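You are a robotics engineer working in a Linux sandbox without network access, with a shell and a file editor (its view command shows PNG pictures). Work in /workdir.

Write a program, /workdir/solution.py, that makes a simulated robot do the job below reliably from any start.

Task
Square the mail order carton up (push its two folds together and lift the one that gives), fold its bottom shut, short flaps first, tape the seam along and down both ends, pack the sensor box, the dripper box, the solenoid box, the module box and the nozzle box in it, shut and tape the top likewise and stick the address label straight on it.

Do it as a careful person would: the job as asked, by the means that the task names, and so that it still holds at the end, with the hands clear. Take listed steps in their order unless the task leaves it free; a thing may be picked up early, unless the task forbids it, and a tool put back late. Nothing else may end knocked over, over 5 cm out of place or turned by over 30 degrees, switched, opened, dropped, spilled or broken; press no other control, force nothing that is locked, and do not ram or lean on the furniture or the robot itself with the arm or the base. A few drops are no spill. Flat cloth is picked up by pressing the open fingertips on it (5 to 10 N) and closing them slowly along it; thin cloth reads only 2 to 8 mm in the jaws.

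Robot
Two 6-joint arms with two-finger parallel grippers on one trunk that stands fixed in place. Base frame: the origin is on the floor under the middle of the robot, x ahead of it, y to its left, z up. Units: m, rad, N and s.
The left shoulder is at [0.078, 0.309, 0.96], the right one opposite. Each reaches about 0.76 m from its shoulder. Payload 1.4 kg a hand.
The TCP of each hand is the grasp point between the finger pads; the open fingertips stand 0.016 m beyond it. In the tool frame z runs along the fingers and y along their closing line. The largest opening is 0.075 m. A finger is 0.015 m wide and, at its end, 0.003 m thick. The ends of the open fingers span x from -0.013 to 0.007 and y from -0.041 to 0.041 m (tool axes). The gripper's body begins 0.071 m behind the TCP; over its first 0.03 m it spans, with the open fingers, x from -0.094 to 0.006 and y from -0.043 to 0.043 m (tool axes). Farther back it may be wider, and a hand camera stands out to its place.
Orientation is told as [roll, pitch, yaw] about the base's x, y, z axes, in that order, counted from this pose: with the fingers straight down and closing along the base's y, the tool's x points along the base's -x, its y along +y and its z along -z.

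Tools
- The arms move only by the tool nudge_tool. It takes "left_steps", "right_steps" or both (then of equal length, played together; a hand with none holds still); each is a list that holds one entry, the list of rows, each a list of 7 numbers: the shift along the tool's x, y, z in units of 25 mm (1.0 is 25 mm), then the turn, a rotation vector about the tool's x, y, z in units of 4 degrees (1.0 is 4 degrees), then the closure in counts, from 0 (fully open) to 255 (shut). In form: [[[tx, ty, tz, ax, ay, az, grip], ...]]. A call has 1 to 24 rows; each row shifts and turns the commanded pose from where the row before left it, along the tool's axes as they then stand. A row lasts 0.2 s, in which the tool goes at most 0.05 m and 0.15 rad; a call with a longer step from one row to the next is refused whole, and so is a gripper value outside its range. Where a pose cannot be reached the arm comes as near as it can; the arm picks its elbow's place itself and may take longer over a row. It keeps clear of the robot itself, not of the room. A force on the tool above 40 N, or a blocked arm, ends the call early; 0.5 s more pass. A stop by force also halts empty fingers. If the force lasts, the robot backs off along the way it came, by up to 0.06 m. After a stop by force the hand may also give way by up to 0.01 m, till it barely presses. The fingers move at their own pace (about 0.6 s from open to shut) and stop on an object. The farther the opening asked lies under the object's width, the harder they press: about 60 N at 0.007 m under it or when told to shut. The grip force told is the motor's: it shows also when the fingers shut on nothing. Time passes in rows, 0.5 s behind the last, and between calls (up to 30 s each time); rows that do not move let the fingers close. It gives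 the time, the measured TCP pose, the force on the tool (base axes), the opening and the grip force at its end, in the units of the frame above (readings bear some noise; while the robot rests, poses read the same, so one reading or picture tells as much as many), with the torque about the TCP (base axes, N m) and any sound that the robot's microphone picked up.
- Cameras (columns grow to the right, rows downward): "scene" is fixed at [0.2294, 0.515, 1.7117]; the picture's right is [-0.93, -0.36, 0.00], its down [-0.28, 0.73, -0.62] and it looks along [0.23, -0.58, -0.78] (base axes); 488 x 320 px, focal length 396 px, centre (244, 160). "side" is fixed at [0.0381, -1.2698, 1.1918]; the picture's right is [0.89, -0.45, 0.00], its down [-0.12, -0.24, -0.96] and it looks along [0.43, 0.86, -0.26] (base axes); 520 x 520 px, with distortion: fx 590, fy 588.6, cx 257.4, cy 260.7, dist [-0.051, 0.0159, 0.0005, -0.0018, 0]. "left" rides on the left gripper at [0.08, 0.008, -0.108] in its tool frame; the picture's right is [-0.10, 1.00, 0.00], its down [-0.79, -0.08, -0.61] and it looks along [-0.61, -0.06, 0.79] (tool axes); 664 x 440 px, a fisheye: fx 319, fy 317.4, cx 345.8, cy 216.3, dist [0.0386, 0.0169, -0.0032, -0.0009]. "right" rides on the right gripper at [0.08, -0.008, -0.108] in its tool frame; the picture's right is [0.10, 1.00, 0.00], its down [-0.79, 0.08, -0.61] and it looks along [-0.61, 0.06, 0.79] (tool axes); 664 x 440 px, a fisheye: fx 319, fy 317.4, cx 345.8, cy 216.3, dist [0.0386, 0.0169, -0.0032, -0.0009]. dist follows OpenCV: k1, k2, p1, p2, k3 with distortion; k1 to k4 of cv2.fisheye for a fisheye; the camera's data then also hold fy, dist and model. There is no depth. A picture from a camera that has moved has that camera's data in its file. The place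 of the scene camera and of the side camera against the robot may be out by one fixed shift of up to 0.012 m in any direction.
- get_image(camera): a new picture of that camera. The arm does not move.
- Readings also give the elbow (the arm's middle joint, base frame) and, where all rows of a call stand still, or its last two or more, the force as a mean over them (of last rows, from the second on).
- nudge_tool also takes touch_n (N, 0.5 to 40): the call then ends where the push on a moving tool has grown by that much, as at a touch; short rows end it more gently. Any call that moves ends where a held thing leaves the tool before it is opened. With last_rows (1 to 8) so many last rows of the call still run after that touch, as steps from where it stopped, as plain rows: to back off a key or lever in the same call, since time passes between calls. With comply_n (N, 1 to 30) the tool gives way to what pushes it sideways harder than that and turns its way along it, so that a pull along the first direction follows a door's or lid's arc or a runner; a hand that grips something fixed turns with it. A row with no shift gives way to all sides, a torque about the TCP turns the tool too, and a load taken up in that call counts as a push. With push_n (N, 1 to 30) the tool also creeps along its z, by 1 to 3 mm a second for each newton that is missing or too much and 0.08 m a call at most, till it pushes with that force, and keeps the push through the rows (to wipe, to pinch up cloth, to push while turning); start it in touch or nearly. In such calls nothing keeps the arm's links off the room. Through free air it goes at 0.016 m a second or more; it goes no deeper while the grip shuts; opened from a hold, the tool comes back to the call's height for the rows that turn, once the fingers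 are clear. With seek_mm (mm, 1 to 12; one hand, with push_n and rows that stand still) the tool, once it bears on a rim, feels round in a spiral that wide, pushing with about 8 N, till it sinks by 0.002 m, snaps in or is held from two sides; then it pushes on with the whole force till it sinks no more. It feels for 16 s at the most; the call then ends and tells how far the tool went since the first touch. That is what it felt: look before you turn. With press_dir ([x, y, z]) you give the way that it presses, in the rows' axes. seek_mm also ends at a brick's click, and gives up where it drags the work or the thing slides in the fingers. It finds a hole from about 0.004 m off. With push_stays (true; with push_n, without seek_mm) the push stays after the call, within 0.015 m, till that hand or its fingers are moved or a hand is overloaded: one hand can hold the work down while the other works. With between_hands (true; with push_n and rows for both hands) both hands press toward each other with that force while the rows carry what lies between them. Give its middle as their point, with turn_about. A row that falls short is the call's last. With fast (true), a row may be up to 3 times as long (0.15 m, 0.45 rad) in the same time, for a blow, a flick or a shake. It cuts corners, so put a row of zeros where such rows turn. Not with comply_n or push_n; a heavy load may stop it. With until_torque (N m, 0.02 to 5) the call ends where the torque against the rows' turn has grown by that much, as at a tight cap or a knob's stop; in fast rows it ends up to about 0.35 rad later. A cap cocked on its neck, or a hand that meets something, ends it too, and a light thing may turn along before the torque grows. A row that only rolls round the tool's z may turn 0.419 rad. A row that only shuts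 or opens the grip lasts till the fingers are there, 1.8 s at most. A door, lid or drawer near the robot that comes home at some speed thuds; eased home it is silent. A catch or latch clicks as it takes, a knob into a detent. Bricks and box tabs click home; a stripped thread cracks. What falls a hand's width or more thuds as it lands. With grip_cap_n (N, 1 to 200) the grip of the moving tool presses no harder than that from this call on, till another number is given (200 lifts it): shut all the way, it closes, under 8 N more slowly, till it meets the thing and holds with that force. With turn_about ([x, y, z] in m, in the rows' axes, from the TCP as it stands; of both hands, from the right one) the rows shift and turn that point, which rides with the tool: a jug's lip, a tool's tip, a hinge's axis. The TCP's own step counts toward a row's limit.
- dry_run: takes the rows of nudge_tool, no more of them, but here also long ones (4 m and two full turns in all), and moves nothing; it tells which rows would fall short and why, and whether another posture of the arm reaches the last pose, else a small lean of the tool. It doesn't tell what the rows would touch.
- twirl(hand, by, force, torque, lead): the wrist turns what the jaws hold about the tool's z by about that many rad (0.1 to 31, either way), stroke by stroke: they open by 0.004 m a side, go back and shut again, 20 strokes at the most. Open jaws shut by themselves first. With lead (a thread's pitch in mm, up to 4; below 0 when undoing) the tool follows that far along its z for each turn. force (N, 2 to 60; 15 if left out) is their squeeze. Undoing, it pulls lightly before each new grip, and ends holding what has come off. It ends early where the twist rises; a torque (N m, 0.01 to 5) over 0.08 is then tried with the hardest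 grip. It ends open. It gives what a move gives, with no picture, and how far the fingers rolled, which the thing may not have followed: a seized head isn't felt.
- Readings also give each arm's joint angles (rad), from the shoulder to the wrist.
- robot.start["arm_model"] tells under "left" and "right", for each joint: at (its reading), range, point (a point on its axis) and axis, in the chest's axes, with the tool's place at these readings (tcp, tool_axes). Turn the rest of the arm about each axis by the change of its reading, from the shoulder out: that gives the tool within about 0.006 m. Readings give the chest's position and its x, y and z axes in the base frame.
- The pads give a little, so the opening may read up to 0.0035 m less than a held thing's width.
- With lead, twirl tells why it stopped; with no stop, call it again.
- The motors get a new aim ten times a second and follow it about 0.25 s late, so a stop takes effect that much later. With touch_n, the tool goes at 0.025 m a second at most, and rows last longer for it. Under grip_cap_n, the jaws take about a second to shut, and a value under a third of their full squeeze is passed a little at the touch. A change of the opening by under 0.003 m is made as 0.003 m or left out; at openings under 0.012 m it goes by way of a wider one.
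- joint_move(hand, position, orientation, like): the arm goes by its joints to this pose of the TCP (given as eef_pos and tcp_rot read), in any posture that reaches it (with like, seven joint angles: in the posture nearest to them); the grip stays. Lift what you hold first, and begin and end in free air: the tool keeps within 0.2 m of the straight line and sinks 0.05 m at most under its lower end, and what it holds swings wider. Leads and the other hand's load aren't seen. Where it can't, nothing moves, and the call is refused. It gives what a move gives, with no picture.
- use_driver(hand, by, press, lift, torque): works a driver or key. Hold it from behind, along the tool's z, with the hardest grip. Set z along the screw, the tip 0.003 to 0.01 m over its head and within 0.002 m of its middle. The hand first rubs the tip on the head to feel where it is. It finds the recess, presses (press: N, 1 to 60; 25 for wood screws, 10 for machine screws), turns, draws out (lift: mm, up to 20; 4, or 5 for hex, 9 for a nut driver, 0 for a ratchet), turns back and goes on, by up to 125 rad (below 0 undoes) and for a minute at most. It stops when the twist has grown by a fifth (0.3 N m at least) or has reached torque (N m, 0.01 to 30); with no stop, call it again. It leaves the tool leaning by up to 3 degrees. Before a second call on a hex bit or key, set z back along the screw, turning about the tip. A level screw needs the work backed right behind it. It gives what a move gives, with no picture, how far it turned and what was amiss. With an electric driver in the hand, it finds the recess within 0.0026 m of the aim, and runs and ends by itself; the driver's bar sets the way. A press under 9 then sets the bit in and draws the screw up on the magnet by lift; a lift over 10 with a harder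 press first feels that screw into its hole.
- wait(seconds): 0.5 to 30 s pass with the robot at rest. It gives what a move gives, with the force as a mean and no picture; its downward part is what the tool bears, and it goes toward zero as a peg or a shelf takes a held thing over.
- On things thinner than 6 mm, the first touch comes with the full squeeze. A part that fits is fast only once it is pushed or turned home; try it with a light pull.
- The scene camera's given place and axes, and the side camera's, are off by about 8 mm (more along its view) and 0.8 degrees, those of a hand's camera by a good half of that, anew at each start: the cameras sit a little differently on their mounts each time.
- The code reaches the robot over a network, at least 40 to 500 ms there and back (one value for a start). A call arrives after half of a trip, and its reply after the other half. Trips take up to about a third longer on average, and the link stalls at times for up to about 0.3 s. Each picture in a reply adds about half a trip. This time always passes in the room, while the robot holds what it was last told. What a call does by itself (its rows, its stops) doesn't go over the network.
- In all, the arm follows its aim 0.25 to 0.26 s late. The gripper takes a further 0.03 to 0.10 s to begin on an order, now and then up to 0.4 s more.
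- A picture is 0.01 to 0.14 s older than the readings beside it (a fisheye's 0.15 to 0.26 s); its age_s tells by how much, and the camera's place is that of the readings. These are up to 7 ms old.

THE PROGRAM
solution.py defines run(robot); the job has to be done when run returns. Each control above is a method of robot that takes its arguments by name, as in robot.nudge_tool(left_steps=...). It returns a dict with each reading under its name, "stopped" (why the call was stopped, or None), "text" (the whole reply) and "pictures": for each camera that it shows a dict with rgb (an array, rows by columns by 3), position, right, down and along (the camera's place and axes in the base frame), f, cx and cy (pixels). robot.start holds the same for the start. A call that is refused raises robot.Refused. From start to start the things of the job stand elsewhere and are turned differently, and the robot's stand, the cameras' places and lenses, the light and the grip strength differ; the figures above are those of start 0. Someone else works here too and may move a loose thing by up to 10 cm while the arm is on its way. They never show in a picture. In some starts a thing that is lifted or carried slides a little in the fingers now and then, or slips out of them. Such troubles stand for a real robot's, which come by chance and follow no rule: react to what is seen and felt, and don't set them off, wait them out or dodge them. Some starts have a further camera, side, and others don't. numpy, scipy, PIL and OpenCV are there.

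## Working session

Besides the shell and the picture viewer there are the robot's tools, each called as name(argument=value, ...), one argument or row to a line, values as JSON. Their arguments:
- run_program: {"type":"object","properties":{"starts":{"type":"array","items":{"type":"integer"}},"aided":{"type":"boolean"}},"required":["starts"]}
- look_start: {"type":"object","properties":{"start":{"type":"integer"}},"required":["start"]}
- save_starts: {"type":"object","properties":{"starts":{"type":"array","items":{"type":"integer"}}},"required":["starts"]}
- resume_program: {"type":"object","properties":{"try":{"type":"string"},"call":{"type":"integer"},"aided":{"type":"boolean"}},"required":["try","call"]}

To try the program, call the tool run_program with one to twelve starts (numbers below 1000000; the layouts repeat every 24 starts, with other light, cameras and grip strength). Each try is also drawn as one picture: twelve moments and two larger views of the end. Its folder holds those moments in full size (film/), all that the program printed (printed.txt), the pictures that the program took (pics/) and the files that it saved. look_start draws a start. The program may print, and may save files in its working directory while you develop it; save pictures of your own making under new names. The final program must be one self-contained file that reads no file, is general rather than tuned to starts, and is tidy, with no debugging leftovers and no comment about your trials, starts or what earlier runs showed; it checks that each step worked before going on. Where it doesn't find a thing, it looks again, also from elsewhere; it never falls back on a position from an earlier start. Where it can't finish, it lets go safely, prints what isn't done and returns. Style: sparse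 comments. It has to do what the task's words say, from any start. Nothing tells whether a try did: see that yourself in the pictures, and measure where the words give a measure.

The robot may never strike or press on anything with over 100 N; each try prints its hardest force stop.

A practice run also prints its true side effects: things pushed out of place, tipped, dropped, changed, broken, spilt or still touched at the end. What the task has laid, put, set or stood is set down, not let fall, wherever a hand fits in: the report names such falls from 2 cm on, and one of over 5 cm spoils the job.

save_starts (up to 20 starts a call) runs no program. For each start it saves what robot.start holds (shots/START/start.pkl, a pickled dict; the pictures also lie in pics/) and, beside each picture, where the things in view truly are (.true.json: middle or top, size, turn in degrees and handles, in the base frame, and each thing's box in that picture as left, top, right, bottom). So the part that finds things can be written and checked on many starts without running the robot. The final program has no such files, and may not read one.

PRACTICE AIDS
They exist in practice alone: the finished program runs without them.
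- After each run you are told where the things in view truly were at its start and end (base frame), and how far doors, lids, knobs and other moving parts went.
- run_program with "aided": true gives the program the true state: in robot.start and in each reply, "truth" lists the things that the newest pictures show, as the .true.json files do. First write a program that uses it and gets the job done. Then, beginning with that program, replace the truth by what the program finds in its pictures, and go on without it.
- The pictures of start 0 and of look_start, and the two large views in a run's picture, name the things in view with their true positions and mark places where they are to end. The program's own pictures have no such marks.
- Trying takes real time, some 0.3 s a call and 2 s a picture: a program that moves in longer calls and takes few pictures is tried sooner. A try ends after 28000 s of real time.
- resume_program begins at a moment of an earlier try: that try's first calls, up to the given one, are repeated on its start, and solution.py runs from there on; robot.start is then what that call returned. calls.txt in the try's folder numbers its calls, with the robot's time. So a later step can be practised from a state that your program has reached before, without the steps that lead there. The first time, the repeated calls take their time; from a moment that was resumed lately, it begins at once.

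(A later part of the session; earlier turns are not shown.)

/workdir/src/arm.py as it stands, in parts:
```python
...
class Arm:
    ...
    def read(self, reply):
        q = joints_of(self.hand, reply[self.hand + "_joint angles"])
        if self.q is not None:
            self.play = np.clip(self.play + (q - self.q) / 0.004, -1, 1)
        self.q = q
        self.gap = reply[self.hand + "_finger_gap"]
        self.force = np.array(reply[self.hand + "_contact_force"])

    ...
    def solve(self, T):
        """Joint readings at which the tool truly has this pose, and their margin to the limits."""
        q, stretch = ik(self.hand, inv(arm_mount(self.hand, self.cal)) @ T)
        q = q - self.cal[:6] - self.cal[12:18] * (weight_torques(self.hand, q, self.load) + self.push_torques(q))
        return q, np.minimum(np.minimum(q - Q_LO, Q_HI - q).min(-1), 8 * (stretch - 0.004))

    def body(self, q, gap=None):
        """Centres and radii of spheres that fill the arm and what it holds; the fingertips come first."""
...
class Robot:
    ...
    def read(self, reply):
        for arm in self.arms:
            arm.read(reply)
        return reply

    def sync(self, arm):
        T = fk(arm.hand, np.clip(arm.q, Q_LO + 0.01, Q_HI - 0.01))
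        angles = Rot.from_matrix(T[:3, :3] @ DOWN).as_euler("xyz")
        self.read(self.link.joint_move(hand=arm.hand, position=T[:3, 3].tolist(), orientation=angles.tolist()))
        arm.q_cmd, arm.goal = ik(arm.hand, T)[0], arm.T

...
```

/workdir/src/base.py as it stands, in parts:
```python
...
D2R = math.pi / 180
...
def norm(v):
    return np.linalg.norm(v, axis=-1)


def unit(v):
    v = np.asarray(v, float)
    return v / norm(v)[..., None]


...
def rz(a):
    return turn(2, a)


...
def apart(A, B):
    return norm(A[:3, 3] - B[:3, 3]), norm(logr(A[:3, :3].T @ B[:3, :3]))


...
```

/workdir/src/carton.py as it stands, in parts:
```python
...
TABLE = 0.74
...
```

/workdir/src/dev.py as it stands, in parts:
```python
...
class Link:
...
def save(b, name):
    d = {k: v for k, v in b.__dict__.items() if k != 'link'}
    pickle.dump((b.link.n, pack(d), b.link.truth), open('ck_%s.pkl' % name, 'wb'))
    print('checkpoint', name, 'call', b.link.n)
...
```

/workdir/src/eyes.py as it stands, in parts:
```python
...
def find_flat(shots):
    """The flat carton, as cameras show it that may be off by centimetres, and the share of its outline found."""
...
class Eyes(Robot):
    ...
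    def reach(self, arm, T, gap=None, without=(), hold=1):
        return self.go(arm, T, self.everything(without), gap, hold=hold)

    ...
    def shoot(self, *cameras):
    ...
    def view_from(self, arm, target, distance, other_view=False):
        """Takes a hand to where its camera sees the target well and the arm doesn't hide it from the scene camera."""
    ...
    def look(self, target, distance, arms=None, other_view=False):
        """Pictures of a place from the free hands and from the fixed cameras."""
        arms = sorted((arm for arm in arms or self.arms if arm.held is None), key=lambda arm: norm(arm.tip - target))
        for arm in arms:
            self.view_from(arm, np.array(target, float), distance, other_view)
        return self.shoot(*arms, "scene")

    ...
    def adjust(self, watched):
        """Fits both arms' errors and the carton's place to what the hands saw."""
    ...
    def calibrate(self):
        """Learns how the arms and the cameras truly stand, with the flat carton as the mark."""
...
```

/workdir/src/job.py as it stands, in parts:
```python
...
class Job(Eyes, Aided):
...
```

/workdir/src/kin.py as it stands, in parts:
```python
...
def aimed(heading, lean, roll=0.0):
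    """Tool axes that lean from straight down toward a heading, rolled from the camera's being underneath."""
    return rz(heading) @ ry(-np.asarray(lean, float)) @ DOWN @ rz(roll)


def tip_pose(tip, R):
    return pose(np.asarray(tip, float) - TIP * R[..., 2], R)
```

```bash
cd /workdir && cat src/see.py src/eyes.py
```

```text
# ---------------------------------------------------------------- finding things in pictures
# colours as log(R/G) and log(B/G), counted from the table's
COLOURS = [("table", 0, 0), ("grey", 0.13, -0.12), ("card", 0.33, -0.41), ("tape", 0.52, -0.7), ("red", 0.9, -0.13), ("red", 0.55, -0.13),
           ("blue", -0.3, 0.4), ("green", -0.5, -0.42), ("green", -0.2, -0.3), ("teal", -0.5, -0.09), ("yellow", 0.33, -0.95),
           ("yellow", 0.22, -0.6), ("purple", 0.33, 0.48)]
KINDS = [*dict.fromkeys(colour[0] for colour in COLOURS), "white", "dark", "hidden"]
KIND_OF = np.array([KINDS.index(colour[0]) for colour in COLOURS], np.uint8)[
    norm(grid(*[np.arange(-80, 80) / 50] * 2).T[:, None] - [colour[1:] for colour in COLOURS]).argmin(1)].reshape(160, 160)
TABLE_SPOTS = grid(np.linspace(0.38, 0.8, 30), np.linspace(-0.75, 0.35, 70), (TABLE,)).T


def worth(rest=-0.25, **given):
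    """What a point of a model gains by falling on each kind of pixel."""
    return np.array([{"table": -1, "dark": 0, "hidden": 0, **given}.get(kind, rest) for kind in KINDS], np.float32)


def among(*kinds):
    return np.isin(KINDS, kinds)


class Shot(View):
    """A picture whose pixels are sorted by colour; the robot, given as spheres, hides some."""

    def __init__(self, pic, T, spheres, tint=None):
        super().__init__(pic)
        self.T = T
        logs = np.log(cv2.GaussianBlur(self.rgb.astype(np.float32), (0, 0), 0.7) + 8)
        tone = logs @ np.array([[1, 0, 1 / 3], [-1, -1, 1 / 3], [0, 1, 1 / 3]], np.float32)
        uv = self.project(TABLE_SPOTS)
        table = self.sample(tone, uv[np.all((uv > 0) & (uv < self.size - 1), 1)])[0]
        self.tint = np.array([-0.12, 0.1, 5.0]) if tint is None else tint
        for reach in (0.12, 0.06) if tint is None else (0.05,):
            like = table[(norm(table[:, :2] - self.tint[:2]) < reach) & (table[:, 2] > 4.2)]
            if len(like) > 40:
                self.tint = np.median(like, 0)
        self.tone = tone - self.tint.astype(np.float32)
        u, v, light = cv2.split(self.tone)
        self.kind = KIND_OF[tuple(np.clip(c * 50 + 80.5, 0, 159).astype(np.int16) for c in (u, v))]
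        self.kind[(self.kind == 1) & (light > 0.08)] = KINDS.index("white")
        self.kind[(self.kind < 2) & (light < -0.6)] = KINDS.index("dark")
        self.kind[cv2.morphologyEx((self.kind == 0).astype(np.uint8), cv2.MORPH_TOPHAT, np.ones((5, 5))) > 0] = KINDS.index("grey")
        near = np.zeros_like(self.kind)
        for level, swell in ((1, 1.9), (2, 1.1)):
            for centre, p, radius in zip(self.project(spheres[0]), apply(inv(T), spheres[0]), spheres[1]):
                if p[2] > 0.3 * norm(p) and norm(p) > radius + 0.03:
                    cv2.circle(near, centre.astype(int).tolist(), int(self.f[0] * (swell * radius / norm(p) + 0.012 * (3 - level))), level, -1)
        self.kind[near + (self.kind == KINDS.index("dark")) > 1] = KINDS.index("hidden")
        self.kind[[0, -1]] = self.kind[:, [0, -1]] = KINDS.index("hidden")

    def kinds(self, uv):
        at = np.clip(uv + 0.5, 0, self.size - 1).astype(np.int32)
        return self.kind[at[..., 1], at[..., 0]]

    def edges(self, uv, normal, span, inside, rim):
        """Looks along normals for an edge of a thing of the inside colours: gives its offset, its strength, and if it could show."""
        t = np.arange(-math.ceil(span.max()) - 3, math.ceil(span.max()) + 4.0)
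        line = uv[:, None] + normal[:, None] * t[:, None]
        aside = normal[:, None, ::-1] * [1.0, -1.0]
        tone = sum(self.sample(self.tone, line + k * aside) for k in (-1.2, 0, 1.2)) / 3
        step = norm((tone[:, 3:-1] - tone[:, 1:-3]) * [1.5, 1.5, 1])
        before, here, after = step[:, :-2], step[:, 1:-1], step[:, 2:]
        kind, t = self.kinds(line), t[3:-3]
        blind = among("hidden", *["dark"] * (not inside[KINDS.index("white")]))[kind]
        inner, outer = inside[kind[:, :-6]] | inside[kind[:, 1:-5]], inside[kind[:, 6:]] & inside[kind[:, 5:-1]]
        fits = np.where(rim[:, None], inner & ~outer & ~blind[:, 6:], (inner | outer) & (kind[:, 3:-3] != len(KINDS) - 1))
        strength = np.minimum(here / 0.3, 1) * (fits & (here >= before) & (here >= after) & (np.abs(t) <= span[:, None]))
        rows, k = np.arange(len(uv)), np.argmax(strength / (1 + (t / span[:, None]) ** 2), 1)
        a, b, c = before[rows, k], here[rows, k], after[rows, k]
        middle = len(t) // 2
        return t[k] + 0.5 * (a - c) / np.minimum(a - 2 * b + c, -1e-6), strength[rows, k], ~blind[:, middle:middle + 7:6].any(1)


def hit_depth(origin, dirs, poses, halves):
    """Distance along each ray to the nearest box (inf where it misses all)."""
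    o = ((origin - poses[:, None, :3, 3]) @ poses[:, :3, :3])[:, 0].T[..., None]
    per = 1 / (np.moveaxis(poses[:, :3, :3], 2, 0) @ dirs.T + 1e-12)
    middle, half = -o * per, np.abs(halves.T[..., None] * per)
    near, far = (middle - half).max(0), (middle + half).min(0)
    return np.where((near <= far) & (far > 0), near, np.inf).min(0)


def edge_samples(halves, step):
    """Points along the boxes' edges: box index, place and direction in the box's frame."""
    parts = []
    for (box, half), a in itertools.product(enumerate(halves), range(3)):
        if half[a] > 0.005:
            n = max(2, int(2 * half[a] / step))
            pts = np.roll(grid((np.arange(n) + 0.5) / n * 2 - 1, (-1, 1), (-1, 1)).T, a, 1) * half
            parts.append((np.full(len(pts), box), pts, np.tile(np.eye(3)[a], (len(pts), 1))))
    return [np.concatenate(part) for part in zip(*parts)]


def place(poses, idx, pts):
    T = np.take(poses[..., :3, :], idx, -3)
    return T[..., 0] * pts[:, :1] + T[..., 1] * pts[:, 1:2] + T[..., 2] * pts[:, 2:] + T[..., 3]


def in_view(shot, points, ahead, poses, halves):
    """Pixels, picture normals and distances of edge points, and which of them the boxes leave in view."""
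    uv = shot.project(points)
    along = shot.project(ahead) - uv
    rays, far = unit(points - shot.T[:3, 3]), norm(points - shot.T[:3, 3])
    seen = np.all((uv > 4) & (uv < shot.size - 5), 1) & (norm(along) * far > 0.25 * shot.f[0] * norm(ahead - points))
    seen &= hit_depth(shot.T[:3, 3], rays, poses, halves) > far - 0.002
    return uv, unit(along[:, ::-1] * [1, -1] + 1e-9), far, seen


def scan(shots, points, gains, make, axes, levels=2):
    """Searches a grid, coarse to fine, for the pose at which the points fall best on their colours."""
    X, step = grid(*axes).T, np.array([axis[1] - axis[0] for axis in axes])
    gains = np.broadcast_to(gains, (len(points), len(KINDS)))
    for _ in range(levels + 1):
        T = make(X)
        P = points @ np.swapaxes(T[:, :3, :3], 1, 2) + T[:, None, :3, 3]
        score = sum(gains[np.arange(len(points)), shot.kinds(shot.project(P))].mean(1) for shot in shots)
        best, step = X[np.argsort(-score)[:16]], step / 2
        X = np.unique((best[:, None] + grid(*[(-1, 0, 1)] * len(axes)).T * step).reshape(-1, len(axes)), axis=0)
    return best[0], score.max()


def fit(shots, shape, halves, sigma, inside, spans, x=None, inner=False, step=0.008):
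    """Fits the parameters of boxes to the edges in the shots; gives them, their information and the share of the outline found."""
    idx, pts, dirs = edge_samples(halves, step)
    prior = np.diag(np.asarray(sigma, float) ** -2)
    x = np.zeros(len(sigma)) if x is None else x
    for span in spans:
        poses = np.array([shape(x + 1e-4 * e) for e in np.eye(len(x) + 1, len(x), -1)])
        points, ahead = place(poses, idx, pts), place(poses[0], idx, pts + 0.002 * dirs)
        rows = []
        for shot in shots:
            uv, normal, far, seen = in_view(shot, points[0], ahead, poses[0], halves)
            k = np.flatnonzero(seen)
            if len(k) > 3:
                rays = shot.rays(uv[k] + normal[k] * np.array([0.1, 2.5, -0.1, -2.5])[:, None, None]).reshape(-1, 3)
                plus, minus = np.isfinite(hit_depth(shot.T[:3, 3], rays, poses[0], halves)).reshape(2, 2, -1).any(1)
                normal[k[plus]] *= -1
                k, rim = k[inner | (plus != minus)], (plus != minus)[inner | (plus != minus)]
            if len(k) > 3:
                reach = np.maximum(span * shot.f[0] / far[k], 2.5)
                slopes = ((shot.project(points[1:, k]) - uv[k]) * normal[k]).sum(-1).T / 1e-4
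                rows.append((slopes, reach, rim, *shot.edges(uv[k], normal[k], reach, inside, rim)))
        if not rows:
            return x, prior, 0.0
        J, reach, rim, offset, strength, open_view = (np.concatenate(column) for column in zip(*rows))
        dx = np.zeros(len(x))
        for share in (0.6, 0.4, 0.25, 0.25):
            scale = np.maximum(share * reach, 0.8)
            weight = strength * np.where(rim, 1, 0.4) / (scale ** 2 + (offset - J @ dx) ** 2) / (1 + ((offset - J @ dx) / scale) ** 2 / 4)
            info = (J.T * weight) @ J / 4 + prior
            dx = np.linalg.solve(info, J.T @ (weight * offset) / 4 - prior @ x)
        x = x + dx
    found = (strength > 0.3) & (np.abs(offset - J @ dx) < 0.6 * reach)
    return x, info, (found & rim & open_view).sum() / ((rim & open_view).sum() + 6)


def planar(x):
    x = np.asarray(x, float)
    return pose(x[..., :3] * [1, 1, 0], rz(x[..., 2]))


def face_points(poses, halves, count):
    """Points strewn over the boxes' faces, the more the nearer to an edge."""
    rng = np.random.default_rng(1)
    areas = (np.prod(halves, -1, keepdims=True) / halves).ravel()
    box, axis = np.divmod(np.searchsorted(np.cumsum(areas) / areas.sum(), (np.arange(count) + 0.5) / count), 3)
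    pts = np.sin(rng.uniform(-1.3, 1.3, (count, 3)))
    pts[np.arange(count), axis] = np.where(axis == 2, 1, np.sign(pts[np.arange(count), axis]))
    return place(np.asarray(poses), box, pts * np.asarray(halves)[box])


# ---------------------------------------------------------------- the things on the table
BOXES = {"sensor": ("blue", (0.085, 0.05, 0.04)), "dripper": ("green", (0.075, 0.048, 0.035)), "solenoid": ("red", (0.065, 0.045, 0.04)),
         "module": ("teal", (0.06, 0.042, 0.032)), "nozzle": ("yellow", (0.06, 0.04, 0.03))}
CARD_COLOURS, ON_CARD = among("card", "tape"), worth(-0.7, card=0.4, tape=0)
LABEL, LABEL_HIGH = np.array([0.057, 0.038]), TABLE + 0.075
FEEDER = pose([0.026, 0, -0.0375]), np.array([0.059, 0.06, 0.0375])
GUN_HIGH, HUB, HANDLE = TABLE + 0.029, (np.array([0.036, 0.008, 0.026]), 0.036), (pose([-0.089, -0.0175, 0]), np.array([0.063, 0.009, 0.015]))
BOARD = pose([0, 0, 0], ry(-60 * D2R)) @ pose([0.15, 0, 0]), np.array([0.152, 0.212, 0.001])


def around(centre, reach, step):
    return centre + np.arange(-math.ceil(reach / step), math.ceil(reach / step) + 1) * step


def find(shots, parts, colours, points, gains, high, axes, spans=(0.008, 0.004, 0.003)):
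    """Finds a thing that stands on the table: its pose and the share of its outline found."""
    poses, halves = (np.array(column) for column in zip(*parts))
    T = pose(high * EZ) @ planar(scan(shots, points, gains, lambda X: pose(high * EZ) @ planar(X), axes)[0])
    x, _, share = fit(shots, lambda x: T @ planar(x) @ poses, halves, (0.008, 0.008, 0.15), among(*colours), spans, step=0.005)
    return T @ planar(x), share


def area(centre, reach, step):
    return [around(c, r, step) for c, r in zip(centre, np.broadcast_to(reach, 2))]


def find_box(shots, name, half, centre, reach):
    colour, high = BOXES[name][0], TABLE + half[2]
    points = face_points([np.eye(4)], [half], 100)
    spot, amount = scan(shots, 0.8 * points[::3], worth(0, table=0, **{colour: 1}), lambda X: pose(np.c_[X, np.full(len(X), high)]),
                        area(centre, reach, 0.015), 1)
    gains = worth(-0.4, white=0.35, grey=0.2, **{colour: 0.5})
    T, share = find(shots, [(np.eye(4), half)], (colour, "white"), points, gains, high, [*area(spot, 0.024, 0.008), np.arange(12) * math.pi / 12])
    return T, share * (amount > 0.08)


def find_gun(shots, centre, reach, yaws):
    middle, radius = HUB
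    ring = rz(np.arange(12) * math.pi / 6)[..., 0]
    hub = [(pose(middle, rz(k * math.pi / 6)), radius * np.array([0.975, 0.26, 0.03])) for k in range(6)]
    red = np.vstack([middle + 0.8 * radius * ring, face_points(*zip(HANDLE), 30)])
    gains = np.array([worth(red=1)] * len(red) + [worth(tape=1, card=0.7)] * len(ring))
    return find(shots, [HANDLE, *hub], ("red",), np.vstack([red, middle + 0.047 * ring]), gains, GUN_HIGH, [*area(centre, reach, 0.02), yaws])


def find_label(shots, centre, reach, yaws):
    half = np.r_[LABEL, 0.0002]
    sheet, sides = face_points([np.eye(4)], [half], 50), face_points(*zip(FEEDER), 90)
    sides = sides[(sides[:, 2] < -0.04) & (sides[:, 0] > 0)]
    gains = np.array([worth(white=0.6, grey=0.3, dark=-0.3)] * len(sheet) + [worth(-0.5, dark=0.6, table=-0.7)] * len(sides))
    return find(shots, [(np.eye(4), half)], ("white",), np.vstack([sheet, sides]), gains, LABEL_HIGH, [*area(centre, reach, 0.02), yaws])


def find_board(shots, centre, reach, yaws):
    points = face_points(*zip(BOARD), 120)
    return find(shots, [BOARD], ("white",), points, worth(white=1, grey=0), TABLE, [*area(centre, reach, 0.03), yaws], (0.02, 0.01, 0.006))


def find_edge(shots, points, way, places):
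    """Where the table begins, going one way from these points."""
    probe = np.vstack([points + off * way for off in (0.005, 0.015, 0.025, -0.005, -0.015, -0.025)])
    gains = np.repeat([worth(0, table=1), worth(0, table=-1)], len(probe) // 2, 0)
    x, score = scan(shots, probe, gains, lambda X: pose(X * way), [places])
    return x[0], score


# ---------------------------------------------------------------- looking
FINGERTIPS = np.array([[0.0055, -0.0398, TIP], [0.0055, 0.0398, TIP]])
ABOVE_FINGERS = rx(-0.27)
CALIBRATION_VIEWS = 13


def unsmall(T):
    return np.concatenate([T[..., :3, 3], logr(T[..., :3, :3])], -1)


def find_flat(shots):
    """The flat carton, as cameras show it that may be off by centimetres, and the share of its outline found."""
    carton = Carton(pose((TABLE + CARD / 2) * EZ))
    poses, halves = carton.plates()
    axes = [*area((0.47, -0.15), (0.21, 0.3), 0.03), around(0, 0.8, 0.13)]
    T = planar(scan(shots, face_points(poses, halves, 200), ON_CARD, planar, axes)[0])
    x, _, share = fit(shots, lambda x: T @ planar(x) @ pose(x[3] * EZ) @ poses, halves, (0.03, 0.03, 0.1, 0.02), CARD_COLOURS, (0.03, 0.015, 0.008))
    return carton.but(T=T @ planar(x) @ carton.T), share


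def camera_error(shot, carton, sigma, search=0.0):
    """The shift and turn of a camera with which it sees the carton as given, their information, and the share of the outline found."""
    poses, halves = carton.plates()
    x, T = np.zeros(6), shot.T
    if search:
        points = face_points(poses, halves, 200)
        x[3:] = scan([shot], points, ON_CARD, lambda X: T @ pose(np.zeros(3), Rot.from_rotvec(-X).as_matrix()) @ inv(T),
                     [around(0, search, 0.05)] * 3)[0]
    return fit([shot], lambda x: T @ inv(T @ small(x)) @ poses, halves, sigma, CARD_COLOURS, (0.025, 0.012, 0.006, 0.003), x)


def find_fingertips(shots, view):
    """The pixels of the open fingertips, which stay dark in all of a hand's pictures."""
    light = np.percentile([shot.tone[..., 2] for shot in shots], 75, axis=0)
    tips = []
    for column, row in view.astype(int):
        window = light[row - 35:row + 35, column - 30:column + 30]
        dark = window < (np.percentile(window, 5) + np.median(window[:10])) / 2
        parts = cv2.connectedComponents(dark.astype(np.uint8))[1]
        rows, columns = np.nonzero(parts == 1 + np.argmax(np.bincount(parts.ravel(), minlength=2)[1:]))
        if not len(rows):
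            raise Failed("a hand's camera doesn't show its fingers")
        tips.append([column - 30 + columns[rows <= rows.min() + 2].mean(), row - 35 + rows.min()])
    return np.array(tips)


class Eyes(Robot):
    """Keeps track of what is where on the table."""

    def __init__(self, link):
        super().__init__(link)
        self.tints = {}
        self.fixed_cameras = {name: np.eye(4) for name in link.start["pictures"] if name not in SIDE}
        self.scene = View(link.start["pictures"]["scene"]).T[:3, 3]
        self.carton = self.gun = self.label = None
        self.edge, self.rim = 0.25, 0.6
        self.things = {"unknown": (pose([0.7, -0.1, TABLE]), np.array([0.45, 0.9, 0.11])),
                       "board": (pose([0.9, -0.1, TABLE]), np.array([0.21, 0.9, 0.36]))}

    def fixed(self, without=()):
        """Boxes that stand for all on the table but the carton."""
        boxes = [(pose([self.edge + 0.5, -0.1, TABLE - 0.03]), np.array([0.5, 1.0, 0.03]))] * ("table" not in without)
        if "gun" not in without and self.gun is not None:
            boxes += [(self.gun @ pose(p), np.array(half)) for p, half in GUN_PARTS]
        return boxes + [box for name, box in self.things.items() if name not in without]

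    def everything(self, without=()):
        return self.fixed(without) + (self.carton.boxes() if self.carton else [])

    def reach(self, arm, T, gap=None, without=(), hold=1):
        return self.go(arm, T, self.everything(without), gap, hold=hold)

    def park(self, arm):
        self.reach(arm, tip_pose([0.28, 0.47 * arm.side, 0.96], aimed(0.3 * arm.side, 0.15)))

    def shoot(self, *cameras):
        spheres = [np.concatenate(column) for column in zip(*(arm.body(arm.q) for arm in self.arms))]
        shots = []
        for camera in cameras:
            reply = self.link.get_image(camera=getattr(camera, "hand", camera))
            (name, pic), = reply["pictures"].items()
            T = camera.T @ camera.mount if name in SIDE else View(pic).T @ self.fixed_cameras[name]
            shots.append(Shot(pic, T, spheres, self.tints.get(name)))
            self.tints[name] = shots[-1].tint
            shots[-1].name = name; record(self, shots[-1], pic, spheres, reply)  #dev
        return shots

    def viewpoints(self, arm, target, distances, heights, rolls):
        """Tool poses at which the hand's camera has the target in the clear part of its picture."""
        heading, height, far, roll = grid(np.arange(-120, 121, 15) * D2R, np.array(heights) * D2R, distances, np.array(rolls) * D2R)
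        A = aimed(arm.heading(target) + heading, math.pi / 2 - height, roll) @ rz(math.pi / 2)
        return pose(target - far[:, None] * A[..., 2], A @ ABOVE_FINGERS) @ inv(arm.mount), np.abs(roll)

    def view_from(self, arm, target, distance, other_view=False):
        """Takes a hand to where its camera sees the target well and the arm doesn't hide it from the scene camera."""
        options, rolled = self.viewpoints(arm, target, distance * np.array([0.85, 1, 1.2, 1.45]), (35, 45, 55, 65, 75), (-40, -20, 0, 20, 40))
        q, margin = arm.solve(options)
        options, q, rolled = (part[margin > 0.08] for part in (options, q, rolled))
        centres, radii = arm.body(q)
        line = unit(self.scene - target)
        beside = norm(np.cross(centres - target, line)) - radii
        eye = (options @ arm.mount)[:, :3, 3] - target
        cost = (0.25 * np.abs(q - arm.q).max(-1) + 0.4 * rolled + 2 * np.abs(np.log(norm(eye) / distance))
                + 2 * np.abs(unit(eye)[:, 2] - 0.8) + 8 * np.maximum(0.4 * distance - beside.min(-1), 0) - 0.8 * arm.side * unit(eye)[:, 1])
        if other_view:
            cost += 1.5 * self.rng.random(len(cost))
        best = np.argsort(cost)[:200]
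        room = self.clearance(arm, q[best], self.everything())
        self.reach(arm, options[best[np.argmin(cost[best] + 100 * np.maximum(0.04 - room, 0))]], hold=2)

    def look(self, target, distance, arms=None, other_view=False):
        """Pictures of a place from the free hands and from the fixed cameras."""
        arms = sorted((arm for arm in arms or self.arms if arm.held is None), key=lambda arm: norm(arm.tip - target))
        for arm in arms:
            self.view_from(arm, np.array(target, float), distance, other_view)
        return self.shoot(*arms, "scene")

    def calibration_poses(self, arm):
        """Postures, as unlike as can be, from which a hand sees the flat carton."""
        options = self.viewpoints(arm, self.carton.middle[:3, 3], (0.3, 0.36, 0.43, 0.52), (40, 50, 60, 70, 82), range(-120, 121, 30))[0]
        q, margin = arm.solve(options)
        options, q = options[margin > 0.12], q[margin > 0.12]
        free = self.clearance(arm, q, self.everything()) > 0.035
        options, q = options[free], q[free]
        chosen = [norm(q - arm.q).argmin()]
        while len(chosen) < CALIBRATION_VIEWS:
            chosen.append(norm((q[:, None] - q[chosen]) * [2, 1, 1, 1, 1, 0.7]).min(1).argmax())
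        for k in range(1, len(chosen)):
            chosen[k:] = sorted(chosen[k:], key=lambda i: np.abs(q[i] - q[chosen[k - 1]]).max())
        return options[chosen]

    def watch_flat(self, arm):
        """What a hand's camera sees of the flat carton and of its own fingers, from many postures."""
        self.park(self.other(arm))
        shots, views = [], []
        for T in self.calibration_poses(arm):
            self.reach(arm, T, 0.075, hold=2)
            shots += self.shoot(arm)
            x, info, share = camera_error(shots[-1], self.carton, [0.03] * 3 + [0.08] * 3, 0.15)
            if share > 0.5:
                noise = np.linalg.inv(info) + np.diag([0.0004] * 3 + [0.0015] * 3) ** 2
                views.append((*arm.state(), shots[-1].T, x, np.linalg.cholesky(np.linalg.inv(noise)).T))
        if len(views) < 8:
            raise Failed("the %s hand's camera doesn't see the flat carton" % arm.hand)
        tips = find_fingertips(shots, shots[0].project(FINGERTIPS, arm.mount))
        return [np.array(column) for column in zip(*views)], shots[0], tips

    def adjust(self, watched):
        """Fits both arms' errors and the carton's place to what the hands saw."""
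        M = self.carton.middle

        def misfits(x):
            back = M @ inv(planar(x[60:])) @ inv(M)
            parts = [x[60:] / [0.03, 0.03, 0.05]]
            for arm, z, ((q, tau, play, T, error, root), shot, tips) in zip(self.arms, x[:60].reshape(2, 30), watched):
                cal = CAL_MEAN + z * CAL_SIGMA
                mount = camera_mount(arm.hand) @ small(cal[6:12])
                off = (root @ (unsmall(inv(T) @ back @ true_pose(arm.hand, cal, q, tau, play) @ mount) - error)[..., None])[..., 0]
                parts += [z, (off / (1 + (off ** 2).mean(1, keepdims=True) / 4) ** 0.25).ravel(), (shot.project(FINGERTIPS, mount) - tips).ravel()]
            return np.concatenate(parts)

        result = least_squares(misfits, np.zeros(63), max_nfev=25)
        self.last_fit = result  #dev
        for arm, z in zip(self.arms, result.x[:60].reshape(2, 30)):
            arm.cal = CAL_MEAN + z * CAL_SIGMA
            arm.goal = arm.T
        self.carton.moved(M @ planar(result.x[60:]) @ inv(M))
        return np.sqrt(np.mean(result.fun ** 2))

    def calibrate(self):
        """Learns how the arms and the cameras truly stand, with the flat carton as the mark."""
        for arm in self.arms:
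            self.park(arm)
        first, share = find_flat(self.shoot("scene"))
        if share < 0.4:
            first, share = find_flat(self.look((0.48, -0.25, TABLE), 0.45))
        if share < 0.3:
            raise Failed("the flat carton isn't found")
        self.carton = first.but()
        watched = [self.watch_flat(arm) for arm in self.arms]
        self.park(self.right)
        shots = self.shoot(*self.fixed_cameras)
        if apart(find_flat(shots[:1])[0].middle, first.middle)[0] > 0.015 or self.adjust(watched) > 2.5:
            raise Failed("the pictures of the flat carton don't agree")
        for name, shot in zip(self.fixed_cameras, shots):
            self.fixed_cameras[name] = small(camera_error(shot, self.carton, [0.012] * 3 + [0.012] * 3, 0.04)[0])
```

```bash
cd /workdir && cat src/aid.py src/dev.py exp22.py mk.sh tmp/vis.py tmp/col.py
```

```text
class Aided:
    """true state in place of pictures"""
    def aid_start(self):
        T = self.link.truth
        c = T['carton']
        self.carton = Carton(pose([*c['centre'][:2], TABLE + CARD / 2], rz((c['yaw'] + 90) * D2R)))
        self.edge, self.rim = 0.345, 0.38
        self.things = {}
        for n, t in T.items():
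            if n.endswith(' box'):
                self.things[n[:-4]] = (pose(t['centre'], rz(t['yaw'] * D2R)), np.array(t['size']) / 2)
        l = T['address label']; P = pose(l['centre'], rz((l['yaw'] + 90) * D2R))
        self.label = P; self.things['feeder'] = (P @ pose([0.015, 0, -0.0375]), np.array([0.072, 0.06, 0.0375]))
        self.gun = pose([0.564, -0.616, 0.769], rz(10 * D2R))
        self.things['board'] = (pose([0.93, -0.3, 0.9]), np.array([0.08, 0.26, 0.2]))
    def see_carton(self, tag='', cams=('scene', 'side')):
        seen = {}
        for cam in cams:
            r = self.link.get_image(camera=cam)
            if tag: cv2.imwrite('%s_%s.png' % (tag, cam), r['pictures'][cam]['rgb'][..., ::-1])
            seen.update({t['name'].replace('mail order ', ''): t for t in r['truth']})
        c = self.carton
        for n, t in seen.items():
            w = n.split()
            if w[0] != 'carton' or 'now' not in t: continue
            if w[2] == 'wall': c.shear = (180 - t['now'] if w[1] == 'back' else t['now']) * D2R
            else: c.flaps[int(w[2] == 'top'), WALLS.index(w[1])] = t['now'] * D2R
        idx, P = ([0], [seen['carton']['centre']]) if 'carton' in seen else ([], [])
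        for n, t in seen.items():
            w = n.split()
            if w[0] == 'carton' and 'now' in t:
                idx.append(WALLS.index(w[1]) + {'wall': 0, 'bottom': 4, 'top': 8}[w[2]]); P.append(t['centre'])
        if len(idx) < 3: print('few parts seen'); return c
        loc = c.but(T=np.eye(4)).plates()[0][idx, :3, 3]; P = np.array(P)
        R = Rot.align_vectors(P - P.mean(0), loc - loc.mean(0))[0].as_matrix()
        c.T = pose(P.mean(0) - R @ loc.mean(0), R)
        m = c.middle
        print('[%d %.0fs] %s mid %s X %s Y %s shear %.0f flaps %s %s' % (self.link.n, self.link.t, tag, m[:3, 3], m[:3, 0].round(2), m[:3, 1].round(2), c.shear / D2R, *(c.flaps / D2R).round().astype(int)))
        return c
    def see_boxes(self, cams=('scene', 'side')):
        for cam in cams:
            for t in self.link.get_image(camera=cam)['truth']:
                if t['name'].endswith(' box'):
                    n = t['name'][:-4]; P = pose(t['centre'], rz(t['yaw'] * D2R))
                    if n in self.things: self.things[n] = (P, np.array(t['size']) / 2)
                    else: print('  packed', n, apply(inv(self.foot_frame()), P[:3, 3]), t['yaw'])


import pickle, os, time
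np.set_printoptions(precision=3, suppress=True, linewidth=200)
class Link:
    def __init__(self, robot, n=0):
        self.robot, self.n, self.start, self.Refused = robot, n, robot.start, robot.Refused
        self.truth = {}; self.t = 0
        self.note(robot.start)
    def note(self, r):
        for t in r.get('truth', []) or []:
            self.truth[t['name'].replace('mail order ', '')] = t
    def __getattr__(self, name):
        def call(**kw):
            r = getattr(self.robot, name)(**kw)
            self.n += 1; self.note(r); self.last = r; self.t = r.get('time_s', self.t)
            for line in r['text'].split('\n'):
                if 'heard' in line or 'sound' in line: print('   [%d] %s' % (self.n, line))
            return r
        return call

def save(b, name):
    d = {k: v for k, v in b.__dict__.items() if k != 'link'}
    pickle.dump((b.link.n, pack(d), b.link.truth), open('ck_%s.pkl' % name, 'wb'))
    print('checkpoint', name, 'call', b.link.n)
def pack(d):
    import io
    class P(pickle.Pickler):
        def reducer_override(self, o):
            if type(o).__name__ in ('Arm', 'Carton', 'View'): return (dict, ([('_cls', type(o).__name__)] + list(o.__dict__.items()),))
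            return NotImplemented
    f = io.BytesIO(); P(f).dump(d); return f.getvalue()
def unpack(o, memo):
    if isinstance(o, dict) and '_cls' in o:
        if id(o) not in memo:
            x = memo[id(o)] = object.__new__(globals()[o['_cls']]); x.__dict__.update({k: unpack(v, memo) for k, v in o.items() if k != '_cls'})
        return memo[id(o)]
    if isinstance(o, dict): return {k: unpack(v, memo) for k, v in o.items()}
    if isinstance(o, (list, tuple)): return type(o)(unpack(v, memo) for v in o)
    return o
def load(robot, run, name):
    import glob
    n, d, truth = pickle.load(open(glob.glob('/workdir/runs/%03d_*/ck_%s.pkl' % (run, name))[0], 'rb'))
    b = Job.__new__(Job); b.__dict__.update(unpack(pickle.loads(d), {}))
    b.link = Link(robot, n); b.link.truth = {**truth, **b.link.truth}
    return b
def fresh(robot, s=0):
    b = Job(Link(robot))
    for a in b.arms:
        a.cal = pickle.load(open('/workdir/tmp/cal%d%s.pkl' % (s, a.hand), 'rb'))[:30]
        b.sync(a)
    b.aid_start()
    return b
def pics(b,tag,cams=('side',)):
    for c in cams:
        r=b.link.get_image(camera=c); cv2.imwrite('%s_%s.png'%(tag,c),r['pictures'][c]['rgb'][...,::-1])
def errs(b):
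    for a in b.arms:
        if a.hand[0] in getattr(b, 'shown', 'lr'): print('     ', a.hand[0], 'err mm', ((a.T - a.goal)[:3, 3] * 1e3).round(0), 'deg', (logr(a.T[:3, :3] @ a.goal[:3, :3].T) / D2R).round(0), 'F', a.force, 'gap', a.gap)
def felt(a):
    pts, axes, T = chain(a.hand, a.q)
    J = np.cross(axes, apply(T, a.point) - pts)
    tau = STIFF * (a.q_cmd - a.leads[a.way, np.arange(6)] - a.q) - (weight_torques(a.hand, a.q, a.load) - weight_torques(a.hand, a.q)) * -1
    w = np.array([1, .5, .6, 3, 4, 4.])
    return np.linalg.lstsq(J * w[:, None], tau * w, rcond=None)[0]
def gunshot(b,tag,S,cams=('side','scene')):
    R=b.right; p=apply(inv(S),apply(R.T,R.point)); tr=''
    for cam in cams:
        r=b.link.get_image(camera=cam); cv2.imwrite('%s_%s.png'%(tag,cam),r['pictures'][cam]['rgb'][...,::-1])
        for t in r['truth']:
            if 'tape' in t['name'] and 'gun' not in t['name']: tr=str(t)[:300]
    G=inv(S)@R.T@inv(b.grasp)
    print(' [%d]'%b.link.n,tag,'roller',(p*1e3).round(0),'tilt %.0f'%(math.atan2(G[0,0],-G[2,0])/D2R),'F',(felt(R)@S[:3,:3]).round(1),'gap',R.gap,tr)
def peek(b,arm,target,eye_dir,dist,tag):
    """points the hand's camera at a target from a direction"""
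    d=unit(eye_dir); roll,j1,j2=grid(np.arange(-180,180,15)*D2R,(-0.3,0,0.3),(-0.5,-0.25,0))
    up=np.array([-d[1],d[0],0.]); C=pose(np.array(target)+d*dist,frame(-d,x=up)@rz(roll)@ry(j1)@rx(j2))
    T=C@inv(arm.mount); k=b.choose(arm,T[:,None],b.everything(),cost=abs(j1)+abs(j2))
    b.reach(arm,T[k]); r=b.link.get_image(camera=arm.hand); cv2.imwrite(tag+'.png',r['pictures'][arm.hand]['rgb'][...,::-1])

def record(b,shot,pic,spheres,reply):
    p={k:v for k,v in pic.items() if k!='rgb'}; c=b.carton
    d=dict(n=b.link.n,t=b.link.t,name=shot.name,pic=p,png=cv2.imencode('.png',pic['rgb'])[1],T=shot.T,spheres=spheres,tint=shot.tint,truth=reply.get('truth'),
           tag=getattr(b,'tag',''),carton=c and (c.T,c.shear,c.flaps.copy()),states={a.hand:a.state() for a in b.arms},goals={a.hand:a.goal for a in b.arms})
    with open('shots.pkl','ab') as f: pickle.dump(d,f)

def run(robot):
    b=Job(Link(robot)); L,R=b.arms
    for a in b.arms: b.sync(a)
    b.tag='cal'; t=time.process_time(); b.calibrate(); r=b.last_fit
    print('rms %.2f nfev %d cpu %.1f t %.0f'%(np.sqrt(np.mean(r.fun**2)),r.nfev,time.process_time()-t,b.link.t),b.carton.T[:2,3],'%.1f'%(math.atan2(b.carton.T[1,0],b.carton.T[0,0])/D2R))
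    save(b,'cal'); b.tag='survey'
    for l,r in (((0.55,0.1),(0.5,-0.62)),((0.45,0.3),(0.68,-0.22))):
        b.view_from(L,np.array([*l,TABLE]),0.4); b.view_from(R,np.array([*r,TABLE]),0.4); b.shoot(L,R,'scene')
    b.shoot('side')
#!/bin/bash
cd /workdir; cat src/base.py src/kin.py src/cam.py src/carton.py src/see.py src/arm.py src/eyes.py src/aid.py src/job.py src/dev.py $1 > solution.py; python3 -c "import solution"
import sys; sys.path.insert(0,'/workdir/tmp')
from col import *
PAL=np.array([(90,130,190),(128,128,128),(190,140,80),(255,120,0),(255,0,0),(0,0,255),(0,160,0),(0,220,220),(255,255,0),(160,0,200),(255,255,255),(30,30,30),(255,0,255)],np.uint8)
def start_shots(s,cams=('scene','side','left','right')):
    st=pickle.load(open(f'shots/{s}/start.pkl','rb')); arms=[Arm(h) for h in SIDE]
    for a in arms: a.read(st)
    B=[a.body(a.q) for a in arms]; sph=(np.vstack([b[0] for b in B]),np.concatenate([b[1] for b in B]))
    return {c:Shot(st['pictures'][c],View(st['pictures'][c]).T,sph) for c in cams}
def draw(shot,boxes,z=1,im=None,col=(0,255,0)):
    im=cv2.resize(shot.rgb,None,fx=z,fy=z,interpolation=cv2.INTER_CUBIC) if im is None else im
    poses=np.array([b[0] for b in boxes]); halves=np.array([b[1] for b in boxes]); idx,pts,dirs=edge_samples(halves,0.008)
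    uv,n,far,seen=in_view(shot,place(poses,idx,pts),place(poses,idx,pts+0.002*dirs),poses,halves)
    for u in uv[seen]: im[int((u[1]+.5)*z),int((u[0]+.5)*z)]=col; im[int((u[1]+.5)*z)-1:int((u[1]+.5)*z)+1,int((u[0]+.5)*z)]=col
    return im
def sheet(ims,cols,name,h=None):
    h=h or ims[0].shape[0]; ims=[cv2.resize(i,(int(i.shape[1]*h/i.shape[0]),h),interpolation=cv2.INTER_AREA) if i.shape[0]!=h else i for i in ims]
    rows=[np.hstack(ims[i:i+cols]) for i in range(0,len(ims),cols)]; W=max(r.shape[1] for r in rows)
    cv2.imwrite(name,np.vstack([np.pad(r,((0,0),(0,W-r.shape[1]),(0,0))) for r in rows])[...,::-1])
def logged(run,s):
    out=[]
    with open(f'/workdir/runs/{run:03d}_start{s}/shots.pkl','rb') as f:
        while True:
            try: out.append(pickle.load(f))
            except EOFError: return out
def shot_of(d):
    s=Shot({**d['pic'],'rgb':cv2.imdecode(d['png'],1)},d['T'],d['spheres'],d['tint']); s.name=d['name']; return s
def ck(run,s,name):
    n,d,truth=pickle.load(open(f'/workdir/runs/{run:03d}_start{s}/ck_{name}.pkl','rb')); b=Job.__new__(Job); b.__dict__.update(unpack(pickle.loads(d),{})); return b
def yaw_of(T): return math.atan2(T[1,0],T[0,0])/D2R
import pickle,json,sys
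sys.path.insert(0,'/workdir')
from solution import *
def truth(s):
    T={}
    for cam in ('scene','side','left','right'):
        for t in json.load(open(f'shots/{s}/pics/000_{cam}.true.json'))['things']: T[t['name'].replace('mail order ','')]=t
    return T
def true_carton(T):
    if 'carton' in T: c=T['carton']; return pose([*c['centre'][:2],TABLE+CARD/2],rz((c['yaw']+90)*D2R))
    t=T.get('carton front bottom flap'); a=t['axis']; R=rz(math.atan2(a[1],a[0])-math.pi/2)
    return pose([*(np.array(t['pivot'])+HIGH_LONG*R[:,0])[:2],TABLE+CARD/2],R)
def chroma(rgb):
    L=np.log(rgb.astype(np.float32)+8); return np.stack([L[...,0]-L[...,1],L[...,2]-L[...,1],L.mean(-1)],-1)
if __name__=='__main__':
  D={}
  for s in range(24):
    st=pickle.load(open(f'shots/{s}/start.pkl','rb')); T=truth(s); row=[]
    for cam in ('scene','side','right','left'):
        v=View(st['pictures'][cam]); C=chroma(cv2.GaussianBlur(v.rgb,(0,0),0.7))
        P=true_carton(T)
        a=v.sample(C,v.project(apply(P,grid(np.linspace(-.1,.1,15),np.linspace(-.25,.1,15),(0,)).T)))
        b=v.sample(C,v.project(grid(np.linspace(.4,.8,25),np.linspace(-.7,.3,50),(.74,)).T))
        a=a[a[:,0]-a[:,1]>0.2]; b=b[b[:,0]-b[:,1]<-0.1]
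        tb=np.median(b,0); D.setdefault('table',[]).append(tb)
        if len(a)>20: D.setdefault('carton',[]).append(np.median(a,0)-tb)
        for t in json.load(open(f'shots/{s}/pics/000_{cam}.true.json'))['things']:
            if 'box' in t and (t['name'].endswith('box') or 'label' in t['name']):
                l,tp,r,bt=t['box']; c=(C[max(tp,0):bt,max(l,0):r]-tb).reshape(-1,3)
                sat=norm(c[:,:2]-[0.12,-0.09])
                if t['name'].endswith('box') and (sat>0.45).sum()>40: D.setdefault(t['name'],[]).append(np.median(c[sat>0.45],0))
                if (c[:,2]>0.15).sum()>30: D.setdefault('white '+t['name'][-5:],[]).append(np.median(c[c[:,2]>0.15],0))
  for k,v in D.items(): print(k,len(v),*[np.percentile(v,p,0).round(2) for p in (2,50,98)])
  st=pickle.load(open(f'shots/0/start.pkl','rb')); v=View(st['pictures']['scene']); C=chroma(cv2.GaussianBlur(v.rgb,(0,0),0.7))-[-0.15,0.11,5.01]
  for n,(x,y) in dict(peg=(30,40),floor=(330,230),leaf=(140,20),feeder=(130,205),hub=(261,63),roll=(262,77),arm=(430,90),purple=(180,40),shadow=(110,190),plate=(400,220)).items(): print(n,C[y,x].round(2))
  print(sorted(truth(0)))
```

```bash
cd /workdir && python3 - <<'E'
import re
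s=open('src/eyes.py').read()
s=s.replace('''    def park(self, arm):
        self.reach(arm, tip_pose([0.28, 0.47 * arm.side, 0.96], aimed(0.3 * arm.side, 0.15)))
''','''    def hides(self, arm, q, target, size):
        """How far the arm reaches into the scene camera's view of a thing of this size."""
        centres, radii = arm.body(q)
        far = norm(target - self.scene)
        beside = (norm(np.cross(centres - target, (self.scene - target) / far)) - radii) * far / norm(centres - self.scene)
        return np.maximum(size - beside.min(-1), 0)

    def park(self, arm):
        headings = arm.side * np.arange(35, 96, 10) * D2R
        options = tip_pose(arm.base + 0.27 * rz(headings)[..., 0], aimed(headings, 0.15))
        hidden = self.hides(arm, arm.solve(options)[0], np.array([0.46, -0.14, TABLE]), 0.28)
        T = options[np.argmin(hidden + 0.03 * np.abs(headings))]
        if apart(T, arm.goal)[0] > 0.01:
            self.reach(arm, T)
''')
s=s.replace('''        centres, radii = arm.body(q)
        line = unit(self.scene - target)
        beside = norm(np.cross(centres - target, line)) - radii
        eye''','''        eye''')
s=s.replace("8 * np.maximum(0.4 * distance - beside.min(-1), 0)","6 * self.hides(arm, q, target, 0.45 * distance)")
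s=s.replace('''        if share < 0.4:
            first, share = find_flat(self.look((0.48, -0.25, TABLE), 0.45))
        if share < 0.3:
''','''        print('first flat', share)  #dev
        if share < 0.7:
            shots = self.look((0.48, -0.25, TABLE), 0.45, other_view=True)
            first, share = max(find_flat(shots), (first, share), key=lambda found: found[1])
        if share < 0.3:
''')
s=s.replace('''        if apart(find_flat(shots[:1])[0].middle, first.middle)[0] > 0.015 or self.adjust(watched) > 2.5:''','''        if apart(find_flat(self.shoot("scene"))[0].middle, first.middle)[0] > 0.02 or self.adjust(watched) > 2.5:''')
open('src/eyes.py','w').write(s)
E
cat > exp23.py <<'E'

def run(robot):
    b=Job(Link(robot)); L,R=b.arms
    for a in b.arms: b.sync(a)
    b.tag='cal'; t=time.process_time(); b.calibrate(); r=b.last_fit
    print('rms %.2f t %.0f'%(np.sqrt(np.mean(r.fun**2)),b.link.t))
    save(b,'cal'); b.tag='survey'
    for l,r in (((0.55,0.1),(0.5,-0.62)),((0.45,0.3),(0.68,-0.22))):
        b.view_from(L,np.array([*l,TABLE]),0.4); b.view_from(R,np.array([*r,TABLE]),0.4); b.shoot(L,R,'scene')
    if 'side' in b.fixed_cameras: b.shoot('side')
E
./mk.sh exp23.py; cat tmp/f4.py
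```

```text
import sys; sys.path.insert(0,'/workdir/tmp')
from vis import *
def ck(run,s,name):
    n,d,truth=pickle.load(open(f'runs/{run:03d}_start{s}/ck_{name}.pkl','rb')); b=Job.__new__(Job); b.__dict__.update(unpack(pickle.loads(d),{})); return b
rng=np.random.default_rng(0)
for s in (0,7):
    b=ck(61,s,'cal'); import types; r=types.SimpleNamespace(**b.last_fit); cov=np.linalg.inv(r.jac.T@r.jac); print(s,'z',r.x[:30].round(1),r.x[30:60].round(1),sep='\n')
    n=3+0
    for i,a in enumerate(b.arms):
        m=(len(r.fun)-3-68)//2; off=r.fun[3+i*(m+34)+30:][:m].reshape(-1,6); print(a.hand,'view rms',np.sqrt((off**2).mean(1)).round(1),'tips',r.fun[3+i*(m+34)+30+m:][:4].round(1))
        for zone,lo,hi in (('carton',[0.33,-0.3,0.75],[0.6,0.0,1.0]),('side',[0.33,0.05,0.75],[0.7,0.4,0.85]) if i==0 else ('gun',[0.33,-0.75,0.75],[0.6,-0.45,0.85])):
            P=rng.uniform(lo,hi,(3000,3)); T=tip_pose(P,aimed(np.arctan2(P[:,1]-a.base[1],P[:,0]-.06)+rng.uniform(-1.2,1.2,3000),rng.uniform(0,1.3,3000),rng.uniform(-2,2,3000)))
            q,mg=a.solve(T); q=q[mg>0.05][:300]; tau=weight_torques(a.hand,q); M=b.carton.middle
            def tip(x): return (M@inv(planar(x[60:]-r.x[60:]))@inv(M)@true_pose(a.hand,CAL_MEAN+x[30*i:30*i+30]*CAL_SIGMA,q,tau,0)@pose(TIP*EZ))[:,:3,3]
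            X=rng.multivariate_normal(r.x,cov,60); E=np.array([tip(x) for x in X])-tip(r.x); print('  ',zone,'posterior sd mm',(E.std(0).mean(0)*1e3).round(1))
            if s==0:
                old=pickle.load(open(f'tmp/cal0{a.hand}.pkl','rb'))[:30]; E=(true_pose(a.hand,old,q,tau,0)@pose(TIP*EZ))[:,:3,3]-tip(r.x); print('      vs old: mean',(E.mean(0)*1e3).round(1),'sd',(E.std(0)*1e3).round(1))
```

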